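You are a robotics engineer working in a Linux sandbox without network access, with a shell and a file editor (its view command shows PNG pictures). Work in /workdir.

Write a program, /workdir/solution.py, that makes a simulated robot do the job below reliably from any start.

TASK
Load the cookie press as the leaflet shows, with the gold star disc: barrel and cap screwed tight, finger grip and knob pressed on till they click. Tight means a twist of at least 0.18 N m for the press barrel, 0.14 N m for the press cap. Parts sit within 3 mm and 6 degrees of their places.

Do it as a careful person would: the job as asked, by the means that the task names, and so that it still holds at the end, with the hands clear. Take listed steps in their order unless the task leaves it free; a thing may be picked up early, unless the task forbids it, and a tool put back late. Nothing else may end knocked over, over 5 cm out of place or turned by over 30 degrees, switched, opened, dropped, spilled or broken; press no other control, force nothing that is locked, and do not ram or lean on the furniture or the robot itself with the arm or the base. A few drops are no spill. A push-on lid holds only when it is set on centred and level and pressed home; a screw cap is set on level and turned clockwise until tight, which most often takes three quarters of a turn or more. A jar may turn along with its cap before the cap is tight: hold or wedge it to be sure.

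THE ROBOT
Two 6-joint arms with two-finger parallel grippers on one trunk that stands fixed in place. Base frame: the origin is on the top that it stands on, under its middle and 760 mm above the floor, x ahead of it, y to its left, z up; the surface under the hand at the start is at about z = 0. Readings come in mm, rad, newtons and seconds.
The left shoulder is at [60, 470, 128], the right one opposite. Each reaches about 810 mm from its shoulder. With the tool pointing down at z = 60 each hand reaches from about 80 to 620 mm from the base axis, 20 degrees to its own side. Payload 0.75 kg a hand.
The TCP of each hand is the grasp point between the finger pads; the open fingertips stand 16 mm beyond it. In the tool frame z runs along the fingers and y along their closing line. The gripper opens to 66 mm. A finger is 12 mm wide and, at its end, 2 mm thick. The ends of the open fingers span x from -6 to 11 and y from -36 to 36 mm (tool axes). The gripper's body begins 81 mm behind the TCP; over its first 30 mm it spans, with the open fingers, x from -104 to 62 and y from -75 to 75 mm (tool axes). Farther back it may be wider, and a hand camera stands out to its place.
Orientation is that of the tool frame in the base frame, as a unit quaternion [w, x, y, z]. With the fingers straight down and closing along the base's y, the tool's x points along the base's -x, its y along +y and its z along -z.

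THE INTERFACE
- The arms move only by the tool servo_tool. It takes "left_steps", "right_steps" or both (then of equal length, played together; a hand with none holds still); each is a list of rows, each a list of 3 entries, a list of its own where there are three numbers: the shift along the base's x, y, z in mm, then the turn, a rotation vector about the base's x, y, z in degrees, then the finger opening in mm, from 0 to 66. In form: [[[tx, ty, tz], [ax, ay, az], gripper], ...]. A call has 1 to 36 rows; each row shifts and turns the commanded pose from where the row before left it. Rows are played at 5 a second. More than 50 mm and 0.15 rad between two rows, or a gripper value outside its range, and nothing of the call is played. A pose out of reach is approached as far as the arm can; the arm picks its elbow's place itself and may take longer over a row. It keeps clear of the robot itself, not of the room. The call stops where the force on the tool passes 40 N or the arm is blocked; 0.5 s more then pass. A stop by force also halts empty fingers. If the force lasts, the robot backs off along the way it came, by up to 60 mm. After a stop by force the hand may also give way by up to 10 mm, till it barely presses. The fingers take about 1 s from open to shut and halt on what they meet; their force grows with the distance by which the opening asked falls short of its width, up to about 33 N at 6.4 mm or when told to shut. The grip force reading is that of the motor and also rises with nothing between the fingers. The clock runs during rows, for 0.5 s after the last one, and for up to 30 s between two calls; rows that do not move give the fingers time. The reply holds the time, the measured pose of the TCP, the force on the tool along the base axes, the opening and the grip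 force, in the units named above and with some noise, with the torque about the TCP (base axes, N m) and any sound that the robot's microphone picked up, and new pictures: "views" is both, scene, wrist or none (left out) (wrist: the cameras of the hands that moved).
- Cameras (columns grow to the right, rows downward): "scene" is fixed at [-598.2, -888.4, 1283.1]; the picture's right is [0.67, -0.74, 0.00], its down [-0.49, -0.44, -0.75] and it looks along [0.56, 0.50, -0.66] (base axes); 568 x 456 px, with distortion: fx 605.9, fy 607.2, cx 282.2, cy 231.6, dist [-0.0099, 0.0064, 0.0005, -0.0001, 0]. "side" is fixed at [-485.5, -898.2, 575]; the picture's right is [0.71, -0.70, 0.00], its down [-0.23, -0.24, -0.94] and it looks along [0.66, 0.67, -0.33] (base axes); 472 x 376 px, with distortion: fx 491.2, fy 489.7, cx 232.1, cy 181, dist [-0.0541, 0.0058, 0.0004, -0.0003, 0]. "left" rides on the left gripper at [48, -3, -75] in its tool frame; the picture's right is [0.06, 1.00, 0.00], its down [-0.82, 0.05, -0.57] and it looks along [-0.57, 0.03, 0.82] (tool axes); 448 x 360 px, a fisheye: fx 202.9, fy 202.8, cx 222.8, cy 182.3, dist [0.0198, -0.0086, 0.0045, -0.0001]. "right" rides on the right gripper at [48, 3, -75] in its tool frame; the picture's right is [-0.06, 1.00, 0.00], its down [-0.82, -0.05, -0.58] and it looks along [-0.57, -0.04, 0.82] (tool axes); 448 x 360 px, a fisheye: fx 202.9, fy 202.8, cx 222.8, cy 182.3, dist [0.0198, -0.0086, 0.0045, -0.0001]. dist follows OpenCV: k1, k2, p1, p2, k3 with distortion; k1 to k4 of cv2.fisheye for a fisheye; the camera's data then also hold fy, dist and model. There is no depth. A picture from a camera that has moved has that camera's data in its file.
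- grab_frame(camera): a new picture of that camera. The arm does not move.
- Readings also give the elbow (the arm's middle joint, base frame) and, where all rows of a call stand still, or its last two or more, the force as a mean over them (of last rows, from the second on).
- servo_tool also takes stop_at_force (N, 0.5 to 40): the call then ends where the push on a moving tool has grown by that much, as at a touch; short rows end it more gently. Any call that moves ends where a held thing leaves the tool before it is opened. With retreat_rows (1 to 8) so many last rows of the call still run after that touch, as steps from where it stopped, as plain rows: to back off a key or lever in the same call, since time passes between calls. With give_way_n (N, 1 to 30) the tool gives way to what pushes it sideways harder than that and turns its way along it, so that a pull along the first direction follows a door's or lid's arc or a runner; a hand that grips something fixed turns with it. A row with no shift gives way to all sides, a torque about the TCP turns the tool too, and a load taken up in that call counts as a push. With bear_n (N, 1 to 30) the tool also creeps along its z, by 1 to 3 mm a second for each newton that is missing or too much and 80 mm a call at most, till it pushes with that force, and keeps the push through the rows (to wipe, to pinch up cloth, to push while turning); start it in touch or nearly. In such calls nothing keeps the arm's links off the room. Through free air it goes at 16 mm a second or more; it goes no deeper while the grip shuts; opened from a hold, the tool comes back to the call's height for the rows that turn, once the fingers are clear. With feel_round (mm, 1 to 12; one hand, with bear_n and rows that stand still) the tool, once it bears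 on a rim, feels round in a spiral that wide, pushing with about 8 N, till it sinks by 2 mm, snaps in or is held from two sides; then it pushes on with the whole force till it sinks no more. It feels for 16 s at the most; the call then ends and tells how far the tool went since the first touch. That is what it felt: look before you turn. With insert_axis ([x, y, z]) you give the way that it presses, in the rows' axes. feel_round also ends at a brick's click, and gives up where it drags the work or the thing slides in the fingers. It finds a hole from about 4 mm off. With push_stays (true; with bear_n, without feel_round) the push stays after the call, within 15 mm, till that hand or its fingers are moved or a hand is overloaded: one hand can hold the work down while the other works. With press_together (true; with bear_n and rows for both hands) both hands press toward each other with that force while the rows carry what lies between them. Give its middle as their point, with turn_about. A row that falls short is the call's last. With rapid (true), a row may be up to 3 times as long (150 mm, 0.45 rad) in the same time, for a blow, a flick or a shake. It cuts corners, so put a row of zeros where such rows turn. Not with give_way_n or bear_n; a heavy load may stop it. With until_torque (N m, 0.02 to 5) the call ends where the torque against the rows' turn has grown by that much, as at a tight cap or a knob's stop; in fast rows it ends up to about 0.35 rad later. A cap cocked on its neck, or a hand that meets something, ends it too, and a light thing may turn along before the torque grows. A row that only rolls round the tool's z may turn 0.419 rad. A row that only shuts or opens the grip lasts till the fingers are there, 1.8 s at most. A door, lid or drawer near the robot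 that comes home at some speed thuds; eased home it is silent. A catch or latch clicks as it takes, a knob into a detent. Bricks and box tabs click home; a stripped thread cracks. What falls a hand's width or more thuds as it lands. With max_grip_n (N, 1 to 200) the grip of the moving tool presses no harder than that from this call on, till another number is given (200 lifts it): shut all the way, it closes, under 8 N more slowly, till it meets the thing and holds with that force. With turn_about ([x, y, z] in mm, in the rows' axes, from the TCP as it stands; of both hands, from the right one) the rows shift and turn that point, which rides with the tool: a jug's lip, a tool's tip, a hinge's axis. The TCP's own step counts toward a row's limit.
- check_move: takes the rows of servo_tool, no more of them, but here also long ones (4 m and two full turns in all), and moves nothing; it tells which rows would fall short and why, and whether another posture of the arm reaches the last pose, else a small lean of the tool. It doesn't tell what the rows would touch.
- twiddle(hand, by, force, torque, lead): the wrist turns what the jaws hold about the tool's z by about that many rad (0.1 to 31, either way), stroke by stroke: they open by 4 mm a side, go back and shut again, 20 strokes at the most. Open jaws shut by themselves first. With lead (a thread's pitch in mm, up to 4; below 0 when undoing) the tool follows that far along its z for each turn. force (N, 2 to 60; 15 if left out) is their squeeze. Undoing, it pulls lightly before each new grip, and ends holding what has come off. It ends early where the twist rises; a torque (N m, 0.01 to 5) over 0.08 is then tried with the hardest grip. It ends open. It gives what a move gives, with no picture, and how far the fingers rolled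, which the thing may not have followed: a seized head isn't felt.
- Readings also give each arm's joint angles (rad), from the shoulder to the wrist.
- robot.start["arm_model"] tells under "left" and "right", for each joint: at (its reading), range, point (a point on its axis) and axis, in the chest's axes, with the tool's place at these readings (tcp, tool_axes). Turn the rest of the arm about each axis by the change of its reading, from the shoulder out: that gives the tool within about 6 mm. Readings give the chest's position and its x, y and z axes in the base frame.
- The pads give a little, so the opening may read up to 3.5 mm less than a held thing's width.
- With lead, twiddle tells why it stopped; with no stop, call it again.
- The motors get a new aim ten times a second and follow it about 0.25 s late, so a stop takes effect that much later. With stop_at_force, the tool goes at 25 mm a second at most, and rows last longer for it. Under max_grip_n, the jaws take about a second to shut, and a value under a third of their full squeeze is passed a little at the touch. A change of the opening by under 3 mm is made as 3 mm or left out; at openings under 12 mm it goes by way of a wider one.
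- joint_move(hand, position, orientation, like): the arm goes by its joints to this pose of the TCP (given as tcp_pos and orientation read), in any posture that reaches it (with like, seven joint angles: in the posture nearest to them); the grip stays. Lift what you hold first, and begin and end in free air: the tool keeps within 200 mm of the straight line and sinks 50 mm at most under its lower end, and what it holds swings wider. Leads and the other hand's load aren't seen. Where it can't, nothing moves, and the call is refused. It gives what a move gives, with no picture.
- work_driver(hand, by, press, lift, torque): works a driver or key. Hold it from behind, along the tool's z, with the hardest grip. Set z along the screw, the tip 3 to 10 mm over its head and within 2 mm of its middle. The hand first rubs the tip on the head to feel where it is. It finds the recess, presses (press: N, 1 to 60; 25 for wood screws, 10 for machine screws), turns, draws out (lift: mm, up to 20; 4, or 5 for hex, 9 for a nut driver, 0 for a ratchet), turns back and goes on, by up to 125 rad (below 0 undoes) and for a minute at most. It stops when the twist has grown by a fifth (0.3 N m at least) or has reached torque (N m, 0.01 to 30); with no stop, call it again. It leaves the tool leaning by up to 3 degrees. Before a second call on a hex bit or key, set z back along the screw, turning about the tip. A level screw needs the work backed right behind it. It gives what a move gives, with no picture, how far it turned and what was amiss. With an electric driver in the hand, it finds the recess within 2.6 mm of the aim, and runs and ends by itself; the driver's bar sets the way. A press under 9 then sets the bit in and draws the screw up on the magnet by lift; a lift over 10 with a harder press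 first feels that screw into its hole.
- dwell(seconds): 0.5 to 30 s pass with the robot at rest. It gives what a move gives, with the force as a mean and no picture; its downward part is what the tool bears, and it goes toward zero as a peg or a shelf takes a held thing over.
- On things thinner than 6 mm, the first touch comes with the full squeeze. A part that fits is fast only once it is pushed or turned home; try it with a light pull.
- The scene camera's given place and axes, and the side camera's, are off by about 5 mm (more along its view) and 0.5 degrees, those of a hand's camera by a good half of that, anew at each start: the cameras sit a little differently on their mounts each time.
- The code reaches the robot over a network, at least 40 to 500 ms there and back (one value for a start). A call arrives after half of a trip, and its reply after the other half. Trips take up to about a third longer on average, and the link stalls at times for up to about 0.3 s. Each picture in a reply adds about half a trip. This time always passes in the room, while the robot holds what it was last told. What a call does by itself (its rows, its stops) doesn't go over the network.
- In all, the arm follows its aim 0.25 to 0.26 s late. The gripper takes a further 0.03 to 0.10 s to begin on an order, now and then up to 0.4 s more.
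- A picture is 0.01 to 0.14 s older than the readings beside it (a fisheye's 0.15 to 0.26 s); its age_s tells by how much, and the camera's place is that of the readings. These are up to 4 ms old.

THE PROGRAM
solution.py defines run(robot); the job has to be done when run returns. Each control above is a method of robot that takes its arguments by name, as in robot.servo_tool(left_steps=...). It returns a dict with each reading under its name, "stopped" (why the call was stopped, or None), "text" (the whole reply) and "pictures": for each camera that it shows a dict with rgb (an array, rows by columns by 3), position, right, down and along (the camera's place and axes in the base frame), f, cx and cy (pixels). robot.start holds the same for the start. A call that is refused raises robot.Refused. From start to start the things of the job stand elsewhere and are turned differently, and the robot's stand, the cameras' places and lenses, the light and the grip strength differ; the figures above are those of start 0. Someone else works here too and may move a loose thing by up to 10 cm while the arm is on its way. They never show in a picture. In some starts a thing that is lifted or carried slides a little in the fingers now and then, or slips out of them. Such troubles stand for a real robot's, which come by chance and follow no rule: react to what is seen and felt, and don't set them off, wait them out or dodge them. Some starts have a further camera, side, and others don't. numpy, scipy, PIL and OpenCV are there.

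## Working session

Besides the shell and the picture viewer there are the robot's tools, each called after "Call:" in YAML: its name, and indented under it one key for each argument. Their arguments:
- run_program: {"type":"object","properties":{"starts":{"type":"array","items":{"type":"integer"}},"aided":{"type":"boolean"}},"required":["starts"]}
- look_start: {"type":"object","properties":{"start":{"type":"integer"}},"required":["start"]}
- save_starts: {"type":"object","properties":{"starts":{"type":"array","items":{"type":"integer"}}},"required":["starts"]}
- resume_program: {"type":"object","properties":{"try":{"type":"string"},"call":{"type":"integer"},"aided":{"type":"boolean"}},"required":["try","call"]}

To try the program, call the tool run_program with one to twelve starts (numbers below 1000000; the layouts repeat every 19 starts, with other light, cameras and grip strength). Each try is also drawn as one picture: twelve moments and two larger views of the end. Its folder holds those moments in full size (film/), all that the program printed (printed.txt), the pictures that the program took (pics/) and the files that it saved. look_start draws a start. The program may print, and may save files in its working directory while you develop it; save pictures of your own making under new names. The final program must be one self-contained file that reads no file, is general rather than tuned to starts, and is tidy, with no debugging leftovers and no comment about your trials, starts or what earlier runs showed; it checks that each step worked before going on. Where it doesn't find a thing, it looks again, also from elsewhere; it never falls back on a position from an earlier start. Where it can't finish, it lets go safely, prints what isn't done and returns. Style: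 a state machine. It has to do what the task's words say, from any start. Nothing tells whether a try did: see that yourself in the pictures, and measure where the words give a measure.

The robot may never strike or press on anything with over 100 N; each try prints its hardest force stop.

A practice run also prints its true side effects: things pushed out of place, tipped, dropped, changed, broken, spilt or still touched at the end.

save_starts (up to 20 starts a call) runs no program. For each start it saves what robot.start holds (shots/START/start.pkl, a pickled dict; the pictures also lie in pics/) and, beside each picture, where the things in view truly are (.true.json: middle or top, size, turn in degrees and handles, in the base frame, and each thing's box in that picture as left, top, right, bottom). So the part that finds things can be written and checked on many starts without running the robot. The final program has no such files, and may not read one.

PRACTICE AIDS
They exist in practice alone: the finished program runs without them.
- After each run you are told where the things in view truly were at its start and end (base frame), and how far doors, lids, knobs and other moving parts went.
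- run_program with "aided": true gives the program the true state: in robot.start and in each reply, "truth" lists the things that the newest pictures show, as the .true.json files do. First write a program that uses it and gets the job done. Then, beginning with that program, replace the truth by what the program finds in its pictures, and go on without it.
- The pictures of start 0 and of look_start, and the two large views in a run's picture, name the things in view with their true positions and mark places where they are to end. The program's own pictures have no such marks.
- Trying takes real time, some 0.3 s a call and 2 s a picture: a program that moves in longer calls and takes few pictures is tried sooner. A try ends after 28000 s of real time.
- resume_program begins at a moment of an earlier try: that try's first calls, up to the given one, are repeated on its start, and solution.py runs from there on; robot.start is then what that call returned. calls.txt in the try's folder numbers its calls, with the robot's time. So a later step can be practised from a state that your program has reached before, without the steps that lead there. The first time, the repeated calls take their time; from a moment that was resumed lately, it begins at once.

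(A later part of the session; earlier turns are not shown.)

```bash
cd /workdir; wc -l src/*.py dev/*.py; cat src/a_geometry.py src/b_shapes.py
```

```text
  118 src/a_geometry.py
  139 src/b_shapes.py
   82 src/c_picture.py
  239 src/d_arm.py
  224 src/e_world.py
  132 src/f_search.py
   31 dev/base0.py
   33 dev/e1.py
   32 dev/e2.py
   35 dev/e3.py
   29 dev/e4.py
   23 dev/e5.py
   25 dev/e6.py
   13 dev/hook.py
   29 dev/kin.py
   44 dev/lib.py
    8 dev/sub.py
   12 dev/t1.py
   20 dev/t10.py
   32 dev/t11.py
   13 dev/t2.py
   62 dev/t3.py
   29 dev/t4.py
   47 dev/t5.py
   18 dev/t6.py
   12 dev/t7.py
   12 dev/t8.py
   12 dev/t9.py
  183 dev/vis0.py
 1688 total
"""Load the cookie press: star disc, barrel, dough, plunger, cap, finger grip, knob.

The hand cameras do all the measuring. Outlines of the board, the parts and the fingers are matched
to the pictures, and one Kalman filter turns the matches into the places of the parts and the errors
of the two arms. A state machine (Job) then fetches, fits and checks one part after the other.
Lengths are in mm, angles in rad, poses are 4 x 4 matrices in the base frame.
"""
import cv2
import numpy as np
from scipy.spatial.transform import Rotation

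UP = np.array([0.0, 0.0, 1.0])
DEG = np.pi / 180
BOARD_TOP = 12.0


class Trouble(Exception):
    """A step did not work out."""


# ---------------------------------------------------------------- geometry

def unit(v):
    return v / np.maximum(np.linalg.norm(v, axis=-1, keepdims=True), 1e-12)


def turn(vector):
    return cv2.Rodrigues(np.asarray(vector, float))[0]


def turn_of(matrix):
    return Rotation.from_matrix(matrix).as_rotvec()


def pose(position=(0, 0, 0), axes=np.eye(3)):
    result = np.eye(4)
    result[:3, :3], result[:3, 3] = axes, position
    return result


def inverse(frame):
    return pose(-frame[:3, 3] @ frame[:3, :3], frame[:3, :3].T)


def apply(frame, points):
    return np.asarray(points, float) @ frame[:3, :3].T + frame[:3, 3]


def shifted(frame, by):
    return pose(by) @ frame


def turned_about(point, vector):
    return pose(point, turn(vector)) @ pose(-np.asarray(point))


def offset(six):
    """The pose given by a shift and a rotation vector."""
    return pose(six[:3], turn(six[3:]))


def difference(goal, frame):
    """Shift and rotation vector that lead from frame to goal."""
    return np.r_[goal[:3, 3] - frame[:3, 3], turn_of(goal[:3, :3] @ frame[:3, :3].T)]


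def twists(point, axes=np.eye(3)):
    """Motions of space, taken at the origin, for shifts along and turns about axes through point."""
    return np.block([[axes, np.cross(point, axes.T).T], [np.zeros((3, 3)), axes]])


def tilt(frame, other=np.eye(4)):
    return np.arccos(np.clip(frame[:3, 2] @ other[:3, 2], -1, 1))


def heading(vector):
    return np.arctan2(vector[1], vector[0])


def wrapped(angle, period=2 * np.pi):
    return (angle + period / 2) % period - period / 2


def tool_axes(yaw, lean=0.0):
    """Fingers down, camera facing along yaw, fingertips swung forward by lean."""
    return turn(UP * yaw) @ turn([0, -lean, 0]) @ np.diag([-1.0, 1.0, -1.0])


def squared_up(matrix):
    left, _, right = np.linalg.svd(matrix)
    return left @ right


class Belief:
    """One Gaussian estimate over all unknowns, handed out in blocks."""

    def __init__(self):
        self.mean = np.zeros(0)
        self.cov = np.zeros((0, 0))

    def add(self, sigma):
        block = slice(len(self.mean), len(self.mean) + len(sigma))
        self.mean = np.pad(self.mean, (0, len(sigma)))
        self.cov = np.pad(self.cov, (0, len(sigma)))
        self.loosen(block, sigma)
        return block

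    def loosen(self, block, sigma):
        self.cov[block, block] += np.diag(np.square(sigma))

    def fade(self, block, kept, sigma):
        """Forget a block in part; sigma is its spread once it is wholly forgotten."""
        self.mean[block] *= kept
        self.cov[block] *= kept
        self.cov[:, block] *= kept
        self.loosen(block, np.sqrt(1 - kept ** 2) * np.asarray(sigma))


# ---------------------------------------------------------------- shapes
# An outline has one row for each point: position, tangent, outward normal, and how clearly it shows.

class Lathe:
    """A turned part, from its (radius, height) profile taken counter-clockwise.

    creases are corners that show even where both their faces are seen; faint ones often don't show.
    """
    CELLS = 4

    def __init__(self, profile, creases=(), faint=()):
        self.profile = np.array(profile, float)
        self.creases, self.faint = creases, faint
        self.radius, self.height = self.profile.max(0)
        grid = np.zeros((int(self.height * self.CELLS) + 3, int(self.radius * self.CELLS) + 3), np.uint8)
        cv2.fillPoly(grid, [np.round(self.profile * self.CELLS * 8).astype(np.int32)], 1, shift=3)
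        self.solid = cv2.erode(grid, np.ones((3, 3), np.uint8)) > 0

    def contains(self, points):
        column = (np.hypot(points[..., 0], points[..., 1]) * self.CELLS + 0.5).astype(int)
        row = (points[..., 2] * self.CELLS + 0.5).astype(int)
        rows, columns = self.solid.shape
        return self.solid[np.clip(row, 0, rows - 1), np.minimum(column, columns - 1)] & (row >= 0)

    def outline(self, eye, step):
        runs = np.roll(self.profile, -1, 0) - self.profile
        normals = unit(runs[:, ::-1] * [1, -1])
        distance, bearing = np.hypot(eye[0], eye[1]), heading(eye)
        rows = [np.zeros((0, 10))]

        def sweep(angles, place, tangent, normal, faint):
            out = np.c_[np.cos(angles), np.sin(angles), 0 * angles]
            lifted = [out * v[..., :1] + UP * v[..., 1:] for v in (place, tangent, normal)]
            if not tangent.any():
                lifted[1] = np.cross(UP, out)
            rows.append(np.c_[np.hstack(lifted), np.where(faint, 0.2, 1 + 0 * angles)])

        for i, corner in enumerate(self.profile):
            before, after = normals[i - 1], normals[i]
            if corner[0] > 0 and before[0] * after[1] > before[1] * after[0]:
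                count = max(16, int(2 * np.pi * corner[0] / step))
                angles = (np.arange(count) + 0.5) * 2 * np.pi / count
                to_eye = np.c_[distance * np.cos(angles), eye[2] + 0 * angles] - corner
                faces = (to_eye @ before > 0) * 1 + (to_eye @ after > 0)
                seen = (faces == 1) | ((faces == 2) & (i in self.creases))
                sweep(bearing + angles[seen], corner, np.zeros(2), unit(before + after),
                      (i in self.faint) | (faces[seen] == 2))
            if after[0] > 1e-6:
                cosine = (corner[0] - after[1] * (eye[2] - corner[1]) / after[0]) / distance
                count = max(1, int(np.linalg.norm(runs[i]) / step))
                places = corner + runs[i] * (np.arange(count)[:, None] + 0.5) / count
                for side in (-1, 1) if abs(cosine) < 1 else ():
                    sweep(np.full(count, bearing + side * np.arccos(cosine)), places, unit(runs[i]), after,
                          i in self.faint)
        return np.vstack(rows)


class Prism:
    """A flat part, from its plan taken counter-clockwise."""
    CELLS = 2

    def __init__(self, plan, height, top_only=False):
        self.plan, self.height, self.top_only = np.array(plan, float), height, top_only
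        self.radius = np.linalg.norm(self.plan, axis=1).max()
        grid = np.zeros((int(2 * (self.radius + 2) * self.CELLS),) * 2, np.uint8)
        cv2.fillPoly(grid, [np.round((self.plan + self.radius + 2) * self.CELLS * 8).astype(np.int32)], 1, shift=3)
        self.solid = cv2.erode(grid, np.ones((3, 3), np.uint8)) > 0

    def contains(self, points):
        cell = np.clip(((points[..., :2] + self.radius + 2) * self.CELLS + 0.5).astype(int), 0, len(self.solid) - 1)
        return self.solid[cell[..., 1], cell[..., 0]] & (abs(points[..., 2] - self.height / 2) < self.height / 2 - 0.2)

    def outline(self, eye, step):
        rows = []
        for corner, run in zip(self.plan, np.roll(self.plan, -1, 0) - self.plan):
            count = max(1, int(np.linalg.norm(run) / step))
            places = corner + run * (np.arange(count)[:, None] + 0.5) / count
            normal = unit(run[::-1] * [1, -1])
            top = self.top_only or ((eye[:2] - corner) @ normal > 0) != (eye[2] > self.height)
            rest = np.r_[self.height * top, unit(run), 0, normal * 0.7, 0.7 if top else -0.7, 1]
            rows.append(np.c_[places, np.tile(rest, (count, 1))])
        return np.vstack(rows)


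def arc(centre, radius, start, end, count):
    angles = np.linspace(start, end, count)
    return np.c_[np.cos(angles), np.sin(angles)] * radius + centre


def point_symmetric(*arcs):
    return np.vstack(arcs + tuple(-a for a in arcs))


BOARD_HALF = np.array([249.75, 129.5])
BOARD = Prism(point_symmetric(arc(BOARD_HALF - 14, 14, 0, 90 * DEG, 5),
                              arc((BOARD_HALF - 14) * [-1, 1], 14, 90 * DEG, np.pi, 5)), BOARD_TOP, top_only=True)
FOOT = Lathe([(31.5, 0), (33.8, 0), (29.5, 12), (29, 27), (26.3, 27), (26, 14), (21.3, 13.6), (21.3, 11.5), (26, 12)],
             creases=(3, 4), faint=(6, 7))
DISC = Lathe([(0, 0), (24.4, 0), (24.4, 2), (0, 2)])
DOUGH = Lathe([(0, 0), (18, 0), (21, 4), (21, 74), (17.7, 78), (0, 78)])
PLUNGER = Lathe([(0, 0), (21.2, 0), (22.1, 2.9), (22.3, 7.8), (4.7, 7.8), (4.7, 107.7), (0, 107.7)])
BARREL = Lathe([(23.3, 0), (25, 0), (25, 115), (23.3, 115)], creases=(3,), faint=(0, 1))
CAP = Lathe([(0, 0), (29, 0), (29.1, 12.5), (27, 15.5), (10.7, 16), (10.9, 27), (9.9, 28), (5, 28), (5, 15), (0, 15)])
GRIP = Prism(point_symmetric(arc((0, 0), 16, 36 * DEG, 144 * DEG, 9), arc((-38.5, 0), 9.5, 90 * DEG, 270 * DEG, 7)), 10.5)
KNOB = Lathe([(0, 0), (9.4, 0), (9.9, 11.6), (16.5, 16.9), (17.3, 20), (17.7, 26), (15.9, 28.7), (9.9, 31.1), (0, 32)])

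# One finger as the hand's camera sees it, in the tool frame, with y counted from its pad.
FINGER = np.array([(20, 90, -75), (27, 32, -52), (16.88, 23.21, -30), (8.45, 0.29, 16.55), (-1.39, 0.03, 15.76),
                   (-25.46, 6.65, -50), (-32, 8, -80), (-32, 90, -90)])
FINGER_EDGES = ((2, 0.35, 0.95, 14), (3, 0.2, 0.8, 4), (4, 0.05, 0.85, 20))


def on_finger(points, side, width):
    return (points + [0, width / 2, 0]) * [1, side, 1]


def finger_outline(side, width):
    corners, rows = on_finger(FINGER, side, width), []
    for i, start, end, count in FINGER_EDGES:
        run = corners[i + 1] - corners[i]
        places = corners[i] + run * np.linspace(start, end, count)[:, None]
        rows.append(np.c_[places, np.tile(np.r_[unit(run), 0, 0, 0, 1], (count, 1))])
    return np.vstack(rows)


def placed(where, outline):
    axes = where[:3, :3].T
    return np.c_[apply(where, outline[:, :3]), outline[:, 3:6] @ axes, outline[:, 6:9] @ axes, outline[:, 9]]


def hand_spheres(width):
    """Spheres (centre and radius, in the tool frame) that stand for the hand."""
    finger = np.array([(3.5, 0, 11, 5.5), (2.5, 3, 2, 8), (1, 7, -12, 12), (-1, 13, -30, 18), (-2, 20, -56, 26)])
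    fingers = [np.c_[on_finger(finger[:, :3], side, width), finger[:, 3]] for side in (-1, 1)]
    rail = [(x, y, -104, 25) for x in (-15, 15) for y in (-52, -26, 0, 26, 52)]
    mounts = [(x, y, z, 22) for x, z in ((-84, -108), (-58, -102), (-60, -135), (42, -92), (42, -120)) for y in (-10, 10)]
    return np.vstack(fingers + [rail, mounts, [(0, 0, -145, 45), (0, 0, -195, 45)]])
```

```bash
cd /workdir; cat src/c_picture.py src/d_arm.py
```

```text
# ---------------------------------------------------------------- pictures

class Picture:
    """A fisheye picture, split into lightness, redness and yellowness on a log scale."""
    IMAGE_CIRCLE = 218

    def __init__(self, data):
        self.focal = np.array([data["f"], data["fy"]])
        self.centre = np.array([data["cx"], data["cy"]])
        self.dist = np.r_[np.asarray(data["dist"], float)[::-1], 1]
        red, green, blue = np.log(np.asarray(data["rgb"], np.float32) + 15).transpose(2, 0, 1)
        channels = [(red + 2 * green + blue) / 4, red - green, green - blue - 1.5 * (red - green)]
        self.colour = cv2.GaussianBlur(np.dstack(channels), (0, 0), 0.6)
        rows, columns = np.indices(red.shape)
        self.usable = np.hypot(columns - self.centre[0], rows - self.centre[1]) < self.IMAGE_CIRCLE
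        self.usable[:3] = self.usable[-3:] = self.usable[:, :3] = self.usable[:, -3:] = False
        self.clear = self.usable.copy()

    def project(self, points):
        """Pixels of points given in the camera's frame."""
        across = np.hypot(points[..., 0], points[..., 1]) + 1e-9
        angle = np.arctan2(across, points[..., 2])
        spread = angle * np.polyval(self.dist, np.minimum(angle, 1.4) ** 2)
        return points[..., :2] * (spread / across)[..., None] * self.focal + self.centre

    def rays(self, pixels):
        flat = (pixels - self.centre) / self.focal
        angle = spread = np.linalg.norm(flat, axis=-1, keepdims=True) + 1e-12
        for _ in range(5):
            angle = spread / np.polyval(self.dist, angle ** 2)
        return np.concatenate([flat * np.sin(angle) / spread, np.cos(angle)], -1)

    def mask_fingers(self, camera_in_tool, width):
        mask = np.zeros(self.usable.shape, np.uint8)
        for side in (-1, 1):
            corners = apply(inverse(camera_in_tool), on_finger(FINGER, side, width))
            border = np.linspace(corners, np.roll(corners, -1, 0), 8, axis=1).reshape(-1, 3)
            cv2.fillPoly(mask, [np.round(self.project(border)).astype(np.int32)], 1)
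        self.clear = self.usable & (cv2.dilate(mask, np.ones((7, 7), np.uint8)) == 0)

    def sample(self, pixels, image=None):
        image = self.colour if image is None else image
        grid = pixels.reshape(-1, pixels.shape[-2], 2).astype(np.float32)
        values = cv2.remap(image, grid, None, cv2.INTER_LINEAR, borderMode=cv2.BORDER_REPLICATE)
        return values.reshape(pixels.shape[:-1] + image.shape[2:])

    def shows(self, pixels, mask=None):
        mask = self.clear if mask is None else mask
        cell = np.clip(np.round(pixels).astype(int), 0, np.array(mask.shape[::-1]) - 1)
        return mask[cell[..., 1], cell[..., 0]]

    def edge_strength(self, pixels, normals, reach, weights):
        """How strong an edge is at each half pixel along the normals, to the reach on either side."""
        steps = np.arange(-2 * reach - 2, 2 * reach + 3) / 2
        line = pixels[:, None] + normals[:, None] * steps[:, None]
        along = normals[:, None, ::-1] * [1, -1]
        profile = sum(self.sample(line + along * side) for side in (-1.2, 0, 1.2)) / 3
        return np.linalg.norm((profile[:, 4:] - profile[:, :-4]) * weights, axis=-1)

    def find_edges(self, pixels, normals, slide, reach, weights):
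        """Slide an outline onto the picture's edges, then snap each point to the best edge within reach.

        Returns how far each point went along its normal, and the strength of its edge.
        """
        span = int(1.5 * slide + reach) + 2
        strength = self.edge_strength(pixels, normals, span, weights)
        points = np.arange(len(pixels))
        steps = np.arange(-int(slide), int(slide) + 1)
        slides = np.stack(np.meshgrid(steps, steps), -1).reshape(-1, 2)
        support = np.tanh(strength / 0.2)[points, np.round(2 * (slides @ normals.T + span)).astype(int)].mean(1)
        best = slides[np.argmax(support * (1 - 0.2 * np.square(slides).sum(1) / max(slide, 1) ** 2))]
        away = np.arange(1, strength.shape[1] - 1) / 2 - span - (normals @ best)[:, None]
        inner = strength[:, 1:-1]
        peaks = (inner >= strength[:, :-2]) & (inner > strength[:, 2:]) & (abs(away) <= reach) & (inner > 0.04)
        merit = peaks * inner * np.exp(-0.5 * (away / (0.8 * reach)) ** 2)
        peak = merit.argmax(1) + 1
        before, at, after = (strength[points, peak + i] for i in (-1, 0, 1))
        moved = peak / 2 - span + 0.25 * (before - after) / np.minimum(before - 2 * at + after, -1e-9)
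        found = merit.max(1) > 0
        return np.where(found, moved, 0), np.where(found, at, 0)


# ---------------------------------------------------------------- arms

class Arm:
    """One arm: its kinematics with the errors that the pictures reveal, and its soft, sticky joints."""
    JOINTS = [0, 1, 3, 4, 5, 6]
    STIFFNESS = np.array([70.0, 240.0, 280.0, 65.0, 70.0, 10.0])           # N m / rad
    SLACK = np.array([1.8, 9.5, 5.0, 2.0, 2.0, 2.0]) / 1000                 # half of each joint's dead band
    FINEST_STEP = np.array([0.5, 1.5, 1.5, 1.0, 1.0, 4.0]) / 1000
    DRIFT = np.r_[[0.5] * 3, [0.1 * DEG] * 3]                               # what the error model leaves out

    def __init__(self, link, side, belief):
        self.link, self.side, self.belief = link, side, belief
        start = link.reading
        model, chest = start["arm_model"][side], np.asarray(start["chest position"], float)
        self.rest = np.array(model["at"])[self.JOINTS]
        self.limits = np.array(model["range"])[self.JOINTS]
        self.points = np.array(model["point"])[self.JOINTS] + chest
        self.axes = unit(np.array(model["axis"])[self.JOINTS])
        self.tool = pose(model["tcp"] + chest, squared_up(np.array(model["tool_axes"]).T))
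        self.shoulder = self.points[1]
        camera = start["pictures"][side]
        camera_axes = squared_up(np.array([camera["right"], camera["down"], camera["along"]]).T)
        self.mount = inverse(self.read_pose()) @ pose(camera["position"], camera_axes)
        self.joint_error = belief.add([2.3 * DEG] * 6)
        self.sag = belief.add([0.001, 0.002, 0.003, 0.004, 0.007, 0.001])
        self.base_error = belief.add([4, 4, 4, 0.4 * DEG, 0.4 * DEG, 0])
        self.drift = belief.add(self.DRIFT)
        self.mount_error = belief.add([3.0] * 3 + [0.35 * DEG] * 3)
        self.angles = self.read_angles()
        self.aim, self.way = self.angles, np.zeros(6)
        self.opening = 66.0
        self.held = None

    # -- readings

    def reading(self, name):
        return self.link.reading[f"{self.side}_{name}"]

    @property
    def width(self):
        return self.reading("gripper_width")

    def read_pose(self):
        return pose(self.reading("tcp_pos"), Rotation.from_quat(np.roll(self.reading("orientation"), -1)).as_matrix())

    def read_angles(self):
        """The joint readings, sharpened by the steadier reading of the tool."""
        angles = np.array(self.reading("joint angles"))[self.JOINTS]
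        trust = np.r_[[1 / 0.1] * 3, [1 / 0.0007] * 3]
        rows = np.vstack([self.jacobian(angles) * trust[:, None], np.eye(6) / 0.0008])
        misfit = np.r_[difference(self.read_pose(), self.chain(angles)[0]) * trust, np.zeros(6)]
        return angles + np.linalg.lstsq(rows, misfit, rcond=None)[0]

    def update(self):
        angles = self.read_angles()
        gone = abs(angles - self.angles) @ [1, 1, 1, 0.5, 0.5, 0.2]
        self.belief.fade(self.drift, np.exp(-gone / 0.8), self.DRIFT)
        self.angles = angles

    # -- kinematics

    def chain(self, angles):
        """Pose of the tool, and place and axis of each joint, as the robot itself reckons them."""
        frame, points, axes = np.eye(4), [], []
        for point, axis, angle in zip(self.points, self.axes, angles - self.rest):
            points.append(apply(frame, point))
            axes.append(frame[:3, :3] @ axis)
            frame = frame @ turned_about(point, axis * angle)
        return frame @ self.tool, np.array(points), np.array(axes)

    def jacobian(self, angles):
        tool, points, axes = self.chain(angles)
        return np.vstack([np.cross(axes, tool[:3, 3] - points).T, axes.T])

    def weight_torques(self, angles):
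        tool, points, axes = self.chain(angles)
        masses = [(points[1:3].mean(0), 1), (points[[2, 4]].mean(0), 2), (apply(tool, [-10, 0, -130]), 5)]
        return sum(np.sum(np.cross(place - points, -0.0078 * UP) * axes, 1) * (np.arange(6) <= last)
                   for place, last in masses)

    def true_chain(self, angles):
        mean = self.belief.mean
        tool, points, axes = self.chain(angles + mean[self.joint_error] + mean[self.sag] * self.weight_torques(angles))
        base = pose(self.shoulder) @ offset(mean[self.base_error]) @ pose(-self.shoulder)
        return base @ tool @ offset(mean[self.drift]), apply(base, points), axes @ base[:3, :3].T

    @property
    def pose(self):
        return self.true_chain(self.angles)[0]

    def sensitivity(self):
        """How the tool moves with each unknown of the belief."""
        tool, points, axes = self.true_chain(self.angles)
        result = np.zeros((6, len(self.belief.mean)))
        result[:, self.joint_error] = np.vstack([np.cross(points, axes).T, axes.T])
        result[:, self.sag] = result[:, self.joint_error] * self.weight_torques(self.angles)
        result[:, self.base_error] = twists(self.shoulder)
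        result[:, self.drift] = twists(tool[:3, 3], tool[:3, :3])
        return result

    @property
    def camera_in_tool(self):
        return self.mount @ offset(self.belief.mean[self.mount_error])

    @property
    def camera(self):
        return self.pose @ self.camera_in_tool

    def camera_sensitivity(self):
        camera, result = self.camera, self.sensitivity()
        result[:, self.mount_error] = twists(camera[:3, 3], camera[:3, :3])
        return result

    def solve(self, goal, angles, chain=None):
        """Joint readings that bring the tool to the goal, or None."""
        for _ in range(25):
            tool, points, axes = (chain or self.true_chain)(angles)
            error = difference(goal, tool)
            if abs(error[:3]).max() < 0.02 and abs(error[3:]).max() < 1e-4:
                return angles
            step = np.linalg.solve(np.vstack([np.cross(axes, tool[:3, 3] - points).T, axes.T]), error)
            angles = angles + step / max(1, abs(step).max() / 0.5)
        return None

    def posture(self, goal):
        """A comfortable posture for the goal, off the joints' ends and the wrist's singularity, or None."""
        wrist = apply(goal, [0, 0, -200]) - self.shoulder
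        if np.linalg.norm(wrist) > 615:
            return None
        swing = wrapped(heading(wrist) - heading(self.points[4] - self.shoulder)) * np.sign(self.axes[0, 2])
        seed = np.array([self.rest[0] + swing, 0.1, 1.5, 0.0, 1.2, 0.0])
        tool, _, axes = self.chain(seed)
        seed[5] = difference(goal, tool)[3:] @ axes[5]
        angles = self.solve(goal, seed)
        if angles is None:
            return None
        angles[5] = wrapped(angles[5])
        inside = np.all(angles > self.limits[:, 0] + 0.12) and np.all(angles < self.limits[:, 1] - 0.12)
        return angles if inside and angles[2] > 0.4 and angles[4] > 0.25 and abs(angles[3]) < 1.4 else None

    def spheres(self, angles, width):
        """Spheres that stand for the hand and the forearm."""
        tool, points, _ = self.true_chain(angles)
        hand = hand_spheres(width)
        forearm = np.linspace(points[4], points[2], 8)[1:]
        return np.vstack([np.c_[apply(tool, hand[:, :3]), hand[:, 3]], np.c_[forearm, np.full(len(forearm), 38)]])

    # -- motion

    def play(self, aims, rests=1, **options):
        """Run the joints' aim through the given values. Returns why the robot stopped, if it did."""
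        rows = []
        for aim in aims:
            step = difference(self.chain(aim)[0], self.chain(self.aim)[0])
            pieces = int(max(np.linalg.norm(step[:3]) / 48, np.linalg.norm(step[3:]) / 0.145)) + 1
            rows += [[(step[:3] / pieces).tolist(), (step[3:] / pieces / DEG).tolist(), self.opening]] * pieces
            self.aim = aim
        rows += [[[0, 0, 0], [0, 0, 0], self.opening]] * rests
        for first in range(0, len(rows), 36):
            stopped = self.link.servo(**{f"{self.side}_steps": rows[first:first + 36]}, **options)
            if stopped:
                self.aim, self.way = self.angles, np.zeros(6)
                return stopped
        return None

    def follow(self, path, **options):
        """Take the joints through a path of readings, crossing a joint's dead band where it turns round."""
        middle = self.aim - self.way * self.SLACK - self.angles
        reached, aims = self.angles, []
        for angles in path:
            self.way = np.where(abs(angles - reached) > self.FINEST_STEP, np.sign(angles - reached), self.way)
            reached = np.where(self.way * (angles - reached) > 0, angles, reached)
            aims.append(reached + middle + self.way * self.SLACK)
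        return self.play(aims, **options)

    def path(self, goal, shares):
        """Joint readings along a straight line of the TCP, the tool turning as the joints have it."""
        start = self.pose
        near = np.linalg.norm(difference(goal, start)[3:]) < 0.5
        end = self.solve(goal, self.angles) if near else self.posture(goal)
        if end is None:
            raise Trouble(f"the {self.side} hand can't reach its goal")
        result = []
        for share in shares:
            between = self.angles + share * (end - self.angles)
            straight = pose(start[:3, 3] + share * (goal - start)[:3, 3], self.true_chain(between)[0][:3, :3])
            exact = self.solve(straight, between)
            result.append(between if exact is None else exact)
        return np.array(result)

    def glide(self, goal, speed=150.0):
        """Go straight to the goal, easing in and out."""
        swing = abs(self.path(goal, [1.0])[0] - self.angles).max()
        count = int(1.5 * max(5 * np.linalg.norm(difference(goal, self.pose)[:3]) / speed, swing / 0.13)) + 2
        stopped = self.follow(self.path(goal, 0.5 - 0.5 * np.cos(np.pi * np.arange(1, count + 1) / count)))
        if stopped:
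            raise Trouble(f"the {self.side} arm was stopped: {stopped}")

    def creep(self, goal, point):
        """A small step toward the goal that is exact sideways at a point of the tool.

        The shoulder and the elbow have wide dead bands, so they only go on the way they were going.
        """
        tool, points, axes = self.true_chain(self.angles)
        error = difference(goal @ pose(point), tool @ pose(point))
        weight = 1 / np.array([0.15, 0.15, 0.8, 0.3 * DEG, 0.3 * DEG, 1.0 * DEG])
        rows = np.vstack([np.cross(axes, apply(tool, point) - points).T, axes.T]) * weight[:, None]
        stiff, free = np.array([0, 1, 1, 0, 0, 0]) > 0, np.ones(6, bool)
        for _ in range(3):
            step = np.zeros(6)
            step[free] = np.linalg.lstsq(np.vstack([rows[:, free], np.eye(free.sum()) / 0.02]),
                                         np.r_[error * weight, np.zeros(free.sum())], rcond=None)[0]
            free &= ~(stiff & (step * self.way < 0) & (abs(step) < 0.012))
        return self.follow([self.angles + step / 2, self.angles + step])

    def miss(self, goal, point):
        return apply(goal, point) - apply(self.pose, point)

    def grip(self, opening, force=None):
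        self.opening = float(opening)
        self.play([], rests=3, **({} if force is None else {"max_grip_n": force}))


class Link:
    """The robot's controls; keeps the newest readings and the sounds heard."""

    def __init__(self, robot):
        self.robot, self.reading, self.arms, self.heard = robot, robot.start, [], []

    def servo(self, **arguments):
        self.reading = self.robot.servo_tool(**arguments)
        for arm in self.arms:
            arm.update()
        return self.reading["stopped"]

    def picture(self, side):
        return Picture(self.robot.grab_frame(camera=side)["pictures"][side])
```

```bash
cd /workdir; cat src/e_world.py src/f_search.py
```

```text
# ---------------------------------------------------------------- things and where they are

# Colours as ranges of lightness, redness and yellowness over the board's own.
COPPER = ((-1.2, 0.19, -0.45), (0.6, 0.5, -0.14))
GOLD = ((-0.9, -0.08, 0.23), (0.8, 0.2, 0.5))
SILVER = ((-0.5, -0.3, -0.16), (0.9, -0.06, -0.04))
STEEL = ((-1.5, -0.3, -0.1), (-0.1, -0.1, 0.02))
PALE = ((-0.5, -0.1, 0.08), (0.7, 0.05, 0.19))
WHITE = ((0.0, -0.22, -0.02), (0.7, -0.11, 0.06))
BLACK = ((-2.0, -0.15, -0.16), (-1.05, 0.02, 0.02))
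SLATE = ((-1.5, -0.22, -0.1), (-0.6, -0.08, 0.02))


def rings(*circles):
    return np.vstack([np.c_[arc((0, 0), radius, 0, 330 * DEG, 12), np.full(12, height)] for radius, height in circles])


def bars(apart, height):
    return np.array([(x, y, height) for x in (-40, -30, -20, 20, 30, 40) for y in (-apart, apart)], float)


class Patch:
    """Where on a part its colour shows, and where round it it doesn't."""
    SOFTNESS = np.array([0.15, 0.025, 0.025])

    def __init__(self, colour, inside, outside, lonely=1.0):
        self.low, self.high = np.array(colour)
        self.inside, self.outside, self.lonely = inside, outside, lonely

    def likeness(self, colours):
        beyond = (colours - np.clip(colours, self.low, self.high)) / self.SOFTNESS
        return np.exp(-0.5 * np.square(beyond).sum(-1)).astype(np.float32)


def spread(sideways, upward, lean, twist=0.0):
    return np.array([sideways, sideways, upward, lean * DEG, lean * DEG, twist * DEG])


class Thing:
    """A rigid thing whose pose is estimated relative to its carrier: the room, a hand or another thing."""

    def __init__(self, belief, name, shape, contrast, patch=None, rest=BOARD_TOP):
        self.belief, self.name, self.shape, self.patch, self.rest = belief, name, shape, patch, rest
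        self.contrast = np.array(contrast)
        self.block = belief.add(np.zeros(6))
        self.carrier, self.base = None, None

    @property
    def known(self):
        return self.base is not None

    def put(self, where, sigma, carrier=None):
        """Start the estimate afresh; sigma is along the thing's own axes."""
        self.base = where if carrier is None else inverse(carrier.pose) @ where
        self.carrier = carrier
        self.belief.fade(self.block, 0.0, sigma)

    def loosen(self, sigma):
        self.belief.loosen(self.block, sigma)

    @property
    def relative(self):
        return self.base @ offset(self.belief.mean[self.block])

    @property
    def pose(self):
        return self.relative if self.carrier is None else self.carrier.pose @ self.relative

    @property
    def place(self):
        return self.pose[:3, 3]

    def sensitivity(self):
        result = np.zeros((6, len(self.belief.mean))) if self.carrier is None else self.carrier.sensitivity()
        where = self.pose
        result[:, self.block] = twists(where[:3, 3], where[:3, :3] @ turn(-self.belief.mean[self.block][3:]))
        return result


class Match:
    """The edges that a picture shows near one outline, as a measurement of its pose from the camera."""
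    EDGE_NOISE = 0.7

    def __init__(self, picture, camera, outline, sensitivity, cov, contrast, widest, reach):
        points, eye = outline[:, :3], camera[:3, 3]
        to_camera = inverse(camera)
        pixels = picture.project(apply(to_camera, points))
        along = unit(picture.project(apply(to_camera, points + 0.1 * outline[:, 3:6])) - pixels)
        normals = along[:, ::-1] * [1, -1]
        middle = points.mean(0)
        self.sensitivity = np.linalg.solve(twists(middle), sensitivity)
        scale = picture.focal[0] / np.linalg.norm(points - eye, axis=1)

        def planes(moved):
            at = pixels + normals * moved[:, None]
            plane = unit(np.cross(picture.rays(at + along), picture.rays(at))) @ camera[:3, :3].T * scale[:, None]
            return np.c_[plane, np.cross(points - middle, plane)], np.sum(plane * (points - eye), 1)

        rows = planes(np.zeros(len(points)))[0]
        doubt = np.sqrt(np.sum(rows @ (self.sensitivity @ cov @ self.sensitivity.T) * rows, 1))
        doubt = 3 * np.percentile(doubt, 80)
        slide, self.reach = min(widest, doubt), float(np.clip(doubt, 1.5, reach))
        moved, strength = picture.find_edges(pixels, normals, slide if slide > self.reach else 0, self.reach, contrast)
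        self.rows, self.misfit = planes(moved)
        self.strength, self.clarity = np.tanh(strength / 0.2), outline[:, 9]
        size = np.linalg.norm(points - middle, axis=1).mean()
        sight = unit(middle - eye)
        pixel = 1 / np.median(scale)
        self.floor = np.diag([(0.05 + 0.2 * pixel) ** 2] * 3 + [(0.25 * pixel / size) ** 2] * 3)
        self.floor[:3, :3] += np.outer(sight, sight) * (0.2 * pixel / size * np.linalg.norm(middle - eye)) ** 2

    def residual(self, step):
        return self.misfit + self.rows @ (self.sensitivity @ step)

    def evidence(self, step, scale):
        """Information matrix and gradient over the belief, with stray edges weighted down."""
        weights = self.strength * np.sqrt(self.clarity) / (1 + (self.residual(step) / scale) ** 2) / self.EDGE_NOISE ** 2
        information = self.rows.T @ (self.rows * weights[:, None])
        damping = self.sensitivity.T @ np.linalg.inv(np.eye(6) + information @ self.floor)
        return damping @ information @ self.sensitivity, damping @ (self.rows.T @ (weights * self.misfit))

    def agreement(self, step):
        return np.average((self.strength > 0.3) & (abs(self.residual(step)) < 0.9), weights=self.clarity)


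class World:
    """The board and the parts, and the looks that keep track of them."""
    FEWEST_POINTS = 10

    def __init__(self, link, belief):
        self.link, self.belief = link, belief
        self.board = Thing(belief, "board", BOARD, (1, 1, 1), rest=0.0)
        self.foot = Thing(belief, "foot", FOOT, (0.6, 2, 1.5), Patch(COPPER, rings((26, 22)), rings((42, 8), (9, 8))))
        self.star = Thing(belief, "star disc", DISC, (0.5, 1, 2), Patch(GOLD, rings((19, 2)), rings((31, 0))), 20.0)
        self.clover = Thing(belief, "other disc", DISC, (0.5, 2, 1), Patch(SILVER, rings((19, 2)), rings((31, 0))), 20.0)
        self.barrel = Thing(belief, "barrel", BARREL, (1, 2, 1.5), Patch(STEEL, rings((18, 115)), rings((31, 115)), 0.5))
        self.dough = Thing(belief, "dough", DOUGH, (1, 1.5, 2.5),
                           Patch(PALE, rings((13, 78), (10, 15)), rings((29, 76), (29, 2))))
        self.plunger = Thing(belief, "plunger", PLUNGER, (1, 2, 1), Patch(WHITE, rings((16, 8)), rings((30, 4))))
        self.cap = Thing(belief, "cap", CAP, (0.6, 2, 1.5), Patch(COPPER, rings((23, 15), (13, 16)), rings((38, 8))))
        self.grip = Thing(belief, "finger grip", GRIP, (1, 1, 0.5), Patch(BLACK, bars(4, 9), bars(19, 5)))
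        self.knob = Thing(belief, "knob", KNOB, (1, 1, 0.5), Patch(SLATE, rings((11, 23)), rings((24, 23))))
        self.parts = [self.foot, self.star, self.clover, self.barrel, self.dough, self.plunger, self.cap, self.grip,
                      self.knob]

    def hidden(self, points, arm, owner=None, normals=0.0):
        """Which points a part or the other arm hides from this arm's camera."""
        eye = arm.camera[:3, 3]
        result = np.zeros(len(points), bool)
        for part in self.parts:
            if not part.known:
                continue
            to_part, shape = inverse(part.pose), part.shape
            starts = apply(to_part, points + (0.3 * normals if part is owner else 0))
            rays = unit(apply(to_part, eye) - starts)
            middle, size = UP * shape.height / 2, np.hypot(shape.radius, shape.height / 2)
            nearest = np.sum((middle - starts) * rays, 1)
            close = np.linalg.norm(starts + rays * nearest[:, None] - middle, axis=1) < size
            steps = np.maximum(nearest[close, None] + np.arange(-size, size, 1.0), 1.0)
            result[close] |= shape.contains(starts[close, None] + rays[close, None] * steps[..., None]).any(1)
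        for other in self.link.arms:
            if other is not arm:
                spheres = other.spheres(other.angles, other.width)
                rays, length = unit(points - eye), np.linalg.norm(points - eye, axis=1)
                depth = np.clip(rays @ (spheres[:, :3] - eye).T, 0, length[:, None] - 3)
                gap = np.linalg.norm(eye + rays[:, None] * depth[..., None] - spheres[:, :3], axis=2)
                result |= (gap < spheres[:, 3] + 1).any(1)
        return result

    def outline(self, thing, picture, arm):
        """The stretches of a thing's outline that the picture should show, in the base frame."""
        where, camera = thing.pose, arm.camera
        eye = apply(inverse(where), camera[:3, 3])
        distance = np.linalg.norm(eye - UP * thing.shape.height / 2)
        rows = placed(where, thing.shape.outline(eye, 10.0 if thing is self.board else np.clip(distance / 60, 1.5, 4)))
        rows = rows[picture.shows(picture.project(apply(inverse(camera), rows[:, :3])))]
        return rows[~self.hidden(rows[:, :3], arm, thing, rows[:, 6:9])]

    def matches(self, picture, arm, things, cov, widest, reach):
        picture.mask_fingers(arm.camera_in_tool, arm.width)
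        camera, own = arm.camera, arm.camera_sensitivity()
        result = {}
        for thing in things:
            outline = self.outline(thing, picture, arm)
            if len(outline) >= self.FEWEST_POINTS:
                result[thing] = Match(picture, camera, outline, thing.sensitivity() - own, cov, thing.contrast,
                                      widest, reach)
        for side in (-1, 1) if arm.held is None and arm.width > 25 else ():
            outline = placed(arm.pose, finger_outline(side, arm.width))
            result[side] = Match(picture, camera, outline, arm.sensitivity() - own, cov, [0.6, 0, 0], widest, reach)
        return result

    def fit(self, picture, arm, things, passes, start=None):
        """Iterated Kalman update. Returns the new covariance and how well each outline agrees."""
        belief = self.belief
        prior = belief.mean.copy()
        belief.mean = prior if start is None else start
        for widest, reach in passes:
            matches = self.matches(picture, arm, things, belief.cov, widest, reach)
            step, gain = np.zeros(len(prior)), np.eye(len(prior))
            for scale in (4.0, 2.0, 1.0, 0.5, 0.35, 0.35):
                terms = [match.evidence(step, scale * match.reach) for match in matches.values()]
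                if terms:
                    information, gradient = map(sum, zip(*terms))
                    gain = np.linalg.inv(np.eye(len(prior)) + belief.cov @ information)
                    step = gain @ (prior - belief.mean - belief.cov @ gradient)
            belief.mean = belief.mean + step
        cov = gain @ belief.cov
        return (cov + cov.T) / 2, {thing: match.agreement(step) for thing, match in matches.items()}

    def absorb(self, picture, arm, passes=((16, 4), (4, 3), (0, 2), (0, 1.5))):
        """Learn from a picture, leaving out what isn't where it should be. Returns the agreement of each thing."""
        things = [thing for thing in [self.board] + self.parts if thing.known]
        prior = self.belief.mean.copy()
        cov, agreement = self.fit(picture, arm, things, passes)
        doubtful = [thing for thing in things if agreement.get(thing, 1.0) < 0.3]
        if doubtful:
            self.belief.mean = prior
            cov, again = self.fit(picture, arm, [thing for thing in things if thing not in doubtful], passes)
            agreement.update(again)
        self.belief.cov = cov
        return agreement


# ---------------------------------------------------------------- finding things

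def search_board(picture, arm):
    """Rough pose of the board: the rectangle whose inside is richer in colour than its outside."""
    cell, half = 5.0, 60
    xs, ys = np.arange(-100, 600, cell), np.arange(-550, 600, cell)
    plane = np.stack(np.broadcast_arrays(xs[:, None], ys, BOARD_TOP), -1)
    pixels = picture.project(apply(inverse(arm.camera), plane))
    richness = picture.sample(pixels) @ np.float32([0.15, 2.5, 1.0])
    seen = picture.shows(pixels).astype(np.float32)
    around = cv2.GaussianBlur(richness * seen, (0, 0), 8) / (cv2.GaussianBlur(seen, (0, 0), 8) + 1e-3)
    contrast = np.tanh((richness - around) / 0.06) * seen
    grid = np.stack(np.meshgrid(*[np.arange(-half, half + 1) * cell] * 2, indexing="ij"), -1)
    best = (-np.inf, None)
    for yaw in np.arange(0, 180, 3) * DEG:
        depth = (BOARD_HALF - abs(grid @ turn(UP * yaw)[:2, :2])).min(-1)
        kernel = (depth / 14 * np.exp(-0.5 * (depth / 14) ** 2)).astype(np.float32)
        score = cv2.filter2D(contrast, -1, kernel, borderType=cv2.BORDER_CONSTANT)
        row, column = np.unravel_index(score.argmax(), score.shape)
        if score.max() > best[0]:
            best = (score.max(), pose([xs[row], ys[column], 0], turn(UP * yaw)))
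    return best[1]


def align_roughly(world, picture, arm):
    """The draw from the belief that lays all known outlines best on the picture's edges."""
    belief, camera = world.belief, arm.camera
    outline = np.vstack([world.outline(thing, picture, arm)[::3] for thing in [world.board] + world.parts if thing.known])
    points, to_camera = outline[:, :3], inverse(camera)
    along = unit(picture.project(apply(to_camera, points + outline[:, 3:6])) - picture.project(apply(to_camera, points)))
    sensitivity = arm.camera_sensitivity() - world.board.sensitivity()
    best, random = np.zeros(len(belief.mean)), np.random.default_rng(0)
    for scale, blur in ((1.1, 3.0), (0.35, 2.5), (0.12, 1.5)):
        smooth = cv2.GaussianBlur(picture.colour * np.float32([0.5, 2, 1.5]), (0, 0), blur)
        across, down = cv2.Sobel(smooth, -1, 1, 0) / 8, cv2.Sobel(smooth, -1, 0, 1) / 8
        draws = best + scale * random.multivariate_normal(0 * best, belief.cov, 5000, method="eigh", check_valid="ignore")
        motions = (draws @ sensitivity.T)[:, None]
        pixels = picture.project(apply(to_camera, points - motions[..., :3] - np.cross(motions[..., 3:], points)))
        slope = picture.sample(pixels, across) * along[:, 1:] - picture.sample(pixels, down) * along[:, :1]
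        best = draws[np.argmax(np.sum(np.tanh(np.linalg.norm(slope, axis=-1) * blur / 0.1) * picture.shows(pixels), 1))]
    return belief.mean + best


def anchor(world, picture, arm):
    """Tie an arm's first picture to the board. Returns whether the board's edges confirm it."""
    belief, board = world.belief, world.board
    before = belief.mean.copy(), belief.cov.copy(), board.base
    belief.cov, _ = world.fit(picture, arm, [], ((26, 5), (6, 4), (0, 3), (0, 1.5)))
    picture.mask_fingers(arm.camera_in_tool, arm.width)
    if board.known:
        start, passes = align_roughly(world, picture, arm), ((8, 4), (0, 3), (0, 2), (0, 1.5))
    else:
        board.put(search_board(picture, arm), spread(40, 0, 0, 8))
        start, passes = None, [(0, reach) for reach in (12, 9, 6, 4, 3, 2, 1.5)]
    belief.cov, agreement = world.fit(picture, arm, [thing for thing in [board] + world.parts if thing.known], passes, start)
    if agreement.get(board, 0) < 0.55:
        belief.mean, belief.cov, board.base = before
        return False
    return True


class Search:
    """Looks all over the board for upright parts in one picture."""

    def __init__(self, world, picture, arm):
        self.world, self.picture, self.arm = world, picture, arm
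        self.to_camera = inverse(arm.camera)
        steps = [np.arange(-half - 20, half + 20, 4.0) for half in BOARD_HALF]
        self.spots = apply(world.board.pose, np.stack(np.meshgrid(*steps, [0.0]), -1).reshape(-1, 3))
        pixels = self.pixels(self.spots + UP * BOARD_TOP)
        shown = picture.shows(pixels)
        self.colours = picture.colour - (np.median(picture.sample(pixels[shown]), 0) if shown.any() else 0)

    def pixels(self, points):
        return self.picture.project(apply(self.to_camera, points))

    def colour_score(self, likeness, part, places, axes):
        means = []
        for probes in (part.patch.inside, part.patch.outside):
            pixels = self.pixels(places[:, None] + probes @ axes.T)
            shown = self.picture.shows(pixels)
            means.append((self.picture.sample(pixels, likeness) * shown).sum(1) / np.maximum(shown.sum(1), 0.9 * len(probes)))
        return means[0] * (1 - part.patch.lonely * means[1])

    def edge_score(self, part, where):
        """How much of the part's outline the picture shows if it stands there."""
        base, part.base = part.base, where @ inverse(offset(self.world.belief.mean[part.block]))
        outline = self.world.outline(part, self.picture, self.arm)
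        part.base = base
        if len(outline) < 2 * World.FEWEST_POINTS:
            return 0.0
        pixels = self.pixels(outline[:, :3])
        normals = unit(self.pixels(outline[:, :3] + 0.1 * outline[:, 3:6]) - pixels)[:, ::-1] * [1, -1]
        strength = self.picture.find_edges(pixels, normals, 3, 1.2, part.contrast)[1]
        return np.average(np.tanh(strength / 0.15), weights=outline[:, 9] ** 2)

    def candidates(self, part):
        likeness = part.patch.likeness(self.colours)
        places = self.spots + UP * part.rest
        places = places[self.picture.sample(self.pixels(places + UP * part.patch.inside[0, 2]),
                                            cv2.dilate(likeness, np.ones((31, 31)))) > 0.5]
        if not len(places):
            return
        headings = [turn(UP * yaw) for yaw in (np.arange(0, 180, 6) * DEG if isinstance(part.shape, Prism) else [0.0])]
        scores = np.array([self.colour_score(likeness, part, places, axes) for axes in headings])
        for _ in range(6):
            if scores.max() < 0.3:
                return
            near = np.linalg.norm(places - places[scores.max(0).argmax()], axis=1) < 15
            best = scores * near > scores.max() - 0.06
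            place = places[best.nonzero()[1]].mean(0)
            where = pose(place, headings[np.argmax((scores * best).sum(1))])
            yield scores.max() * self.edge_score(part, where), where
            scores[:, np.linalg.norm(places - place, axis=1) < 25] = 0

    def spot(self, part, where):
        return unit(apply(self.to_camera @ where, UP * part.patch.inside[0, 2]))

    def find(self, wanted):
        """Give each wanted part the best place that no other part explains. Returns those found."""
        offers = [(score, part, where) for part in wanted for score, where in self.candidates(part) if score > 0.4]
        taken = [(part, part.pose) for part in self.world.parts if part.known and part not in wanted]
        found = []
        for _, part, where in sorted(offers, key=lambda offer: -offer[0]):
            size = 20 / np.linalg.norm(apply(self.to_camera, where[:3, 3]))
            if part not in found and all(np.linalg.norm(self.spot(part, where) - self.spot(*other)) > size for other in taken):
                part.put(where, spread(5, 0.1, 0.05, 5 * isinstance(part.shape, Prism)))
                taken.append((part, where))
                found.append(part)
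        return found
```

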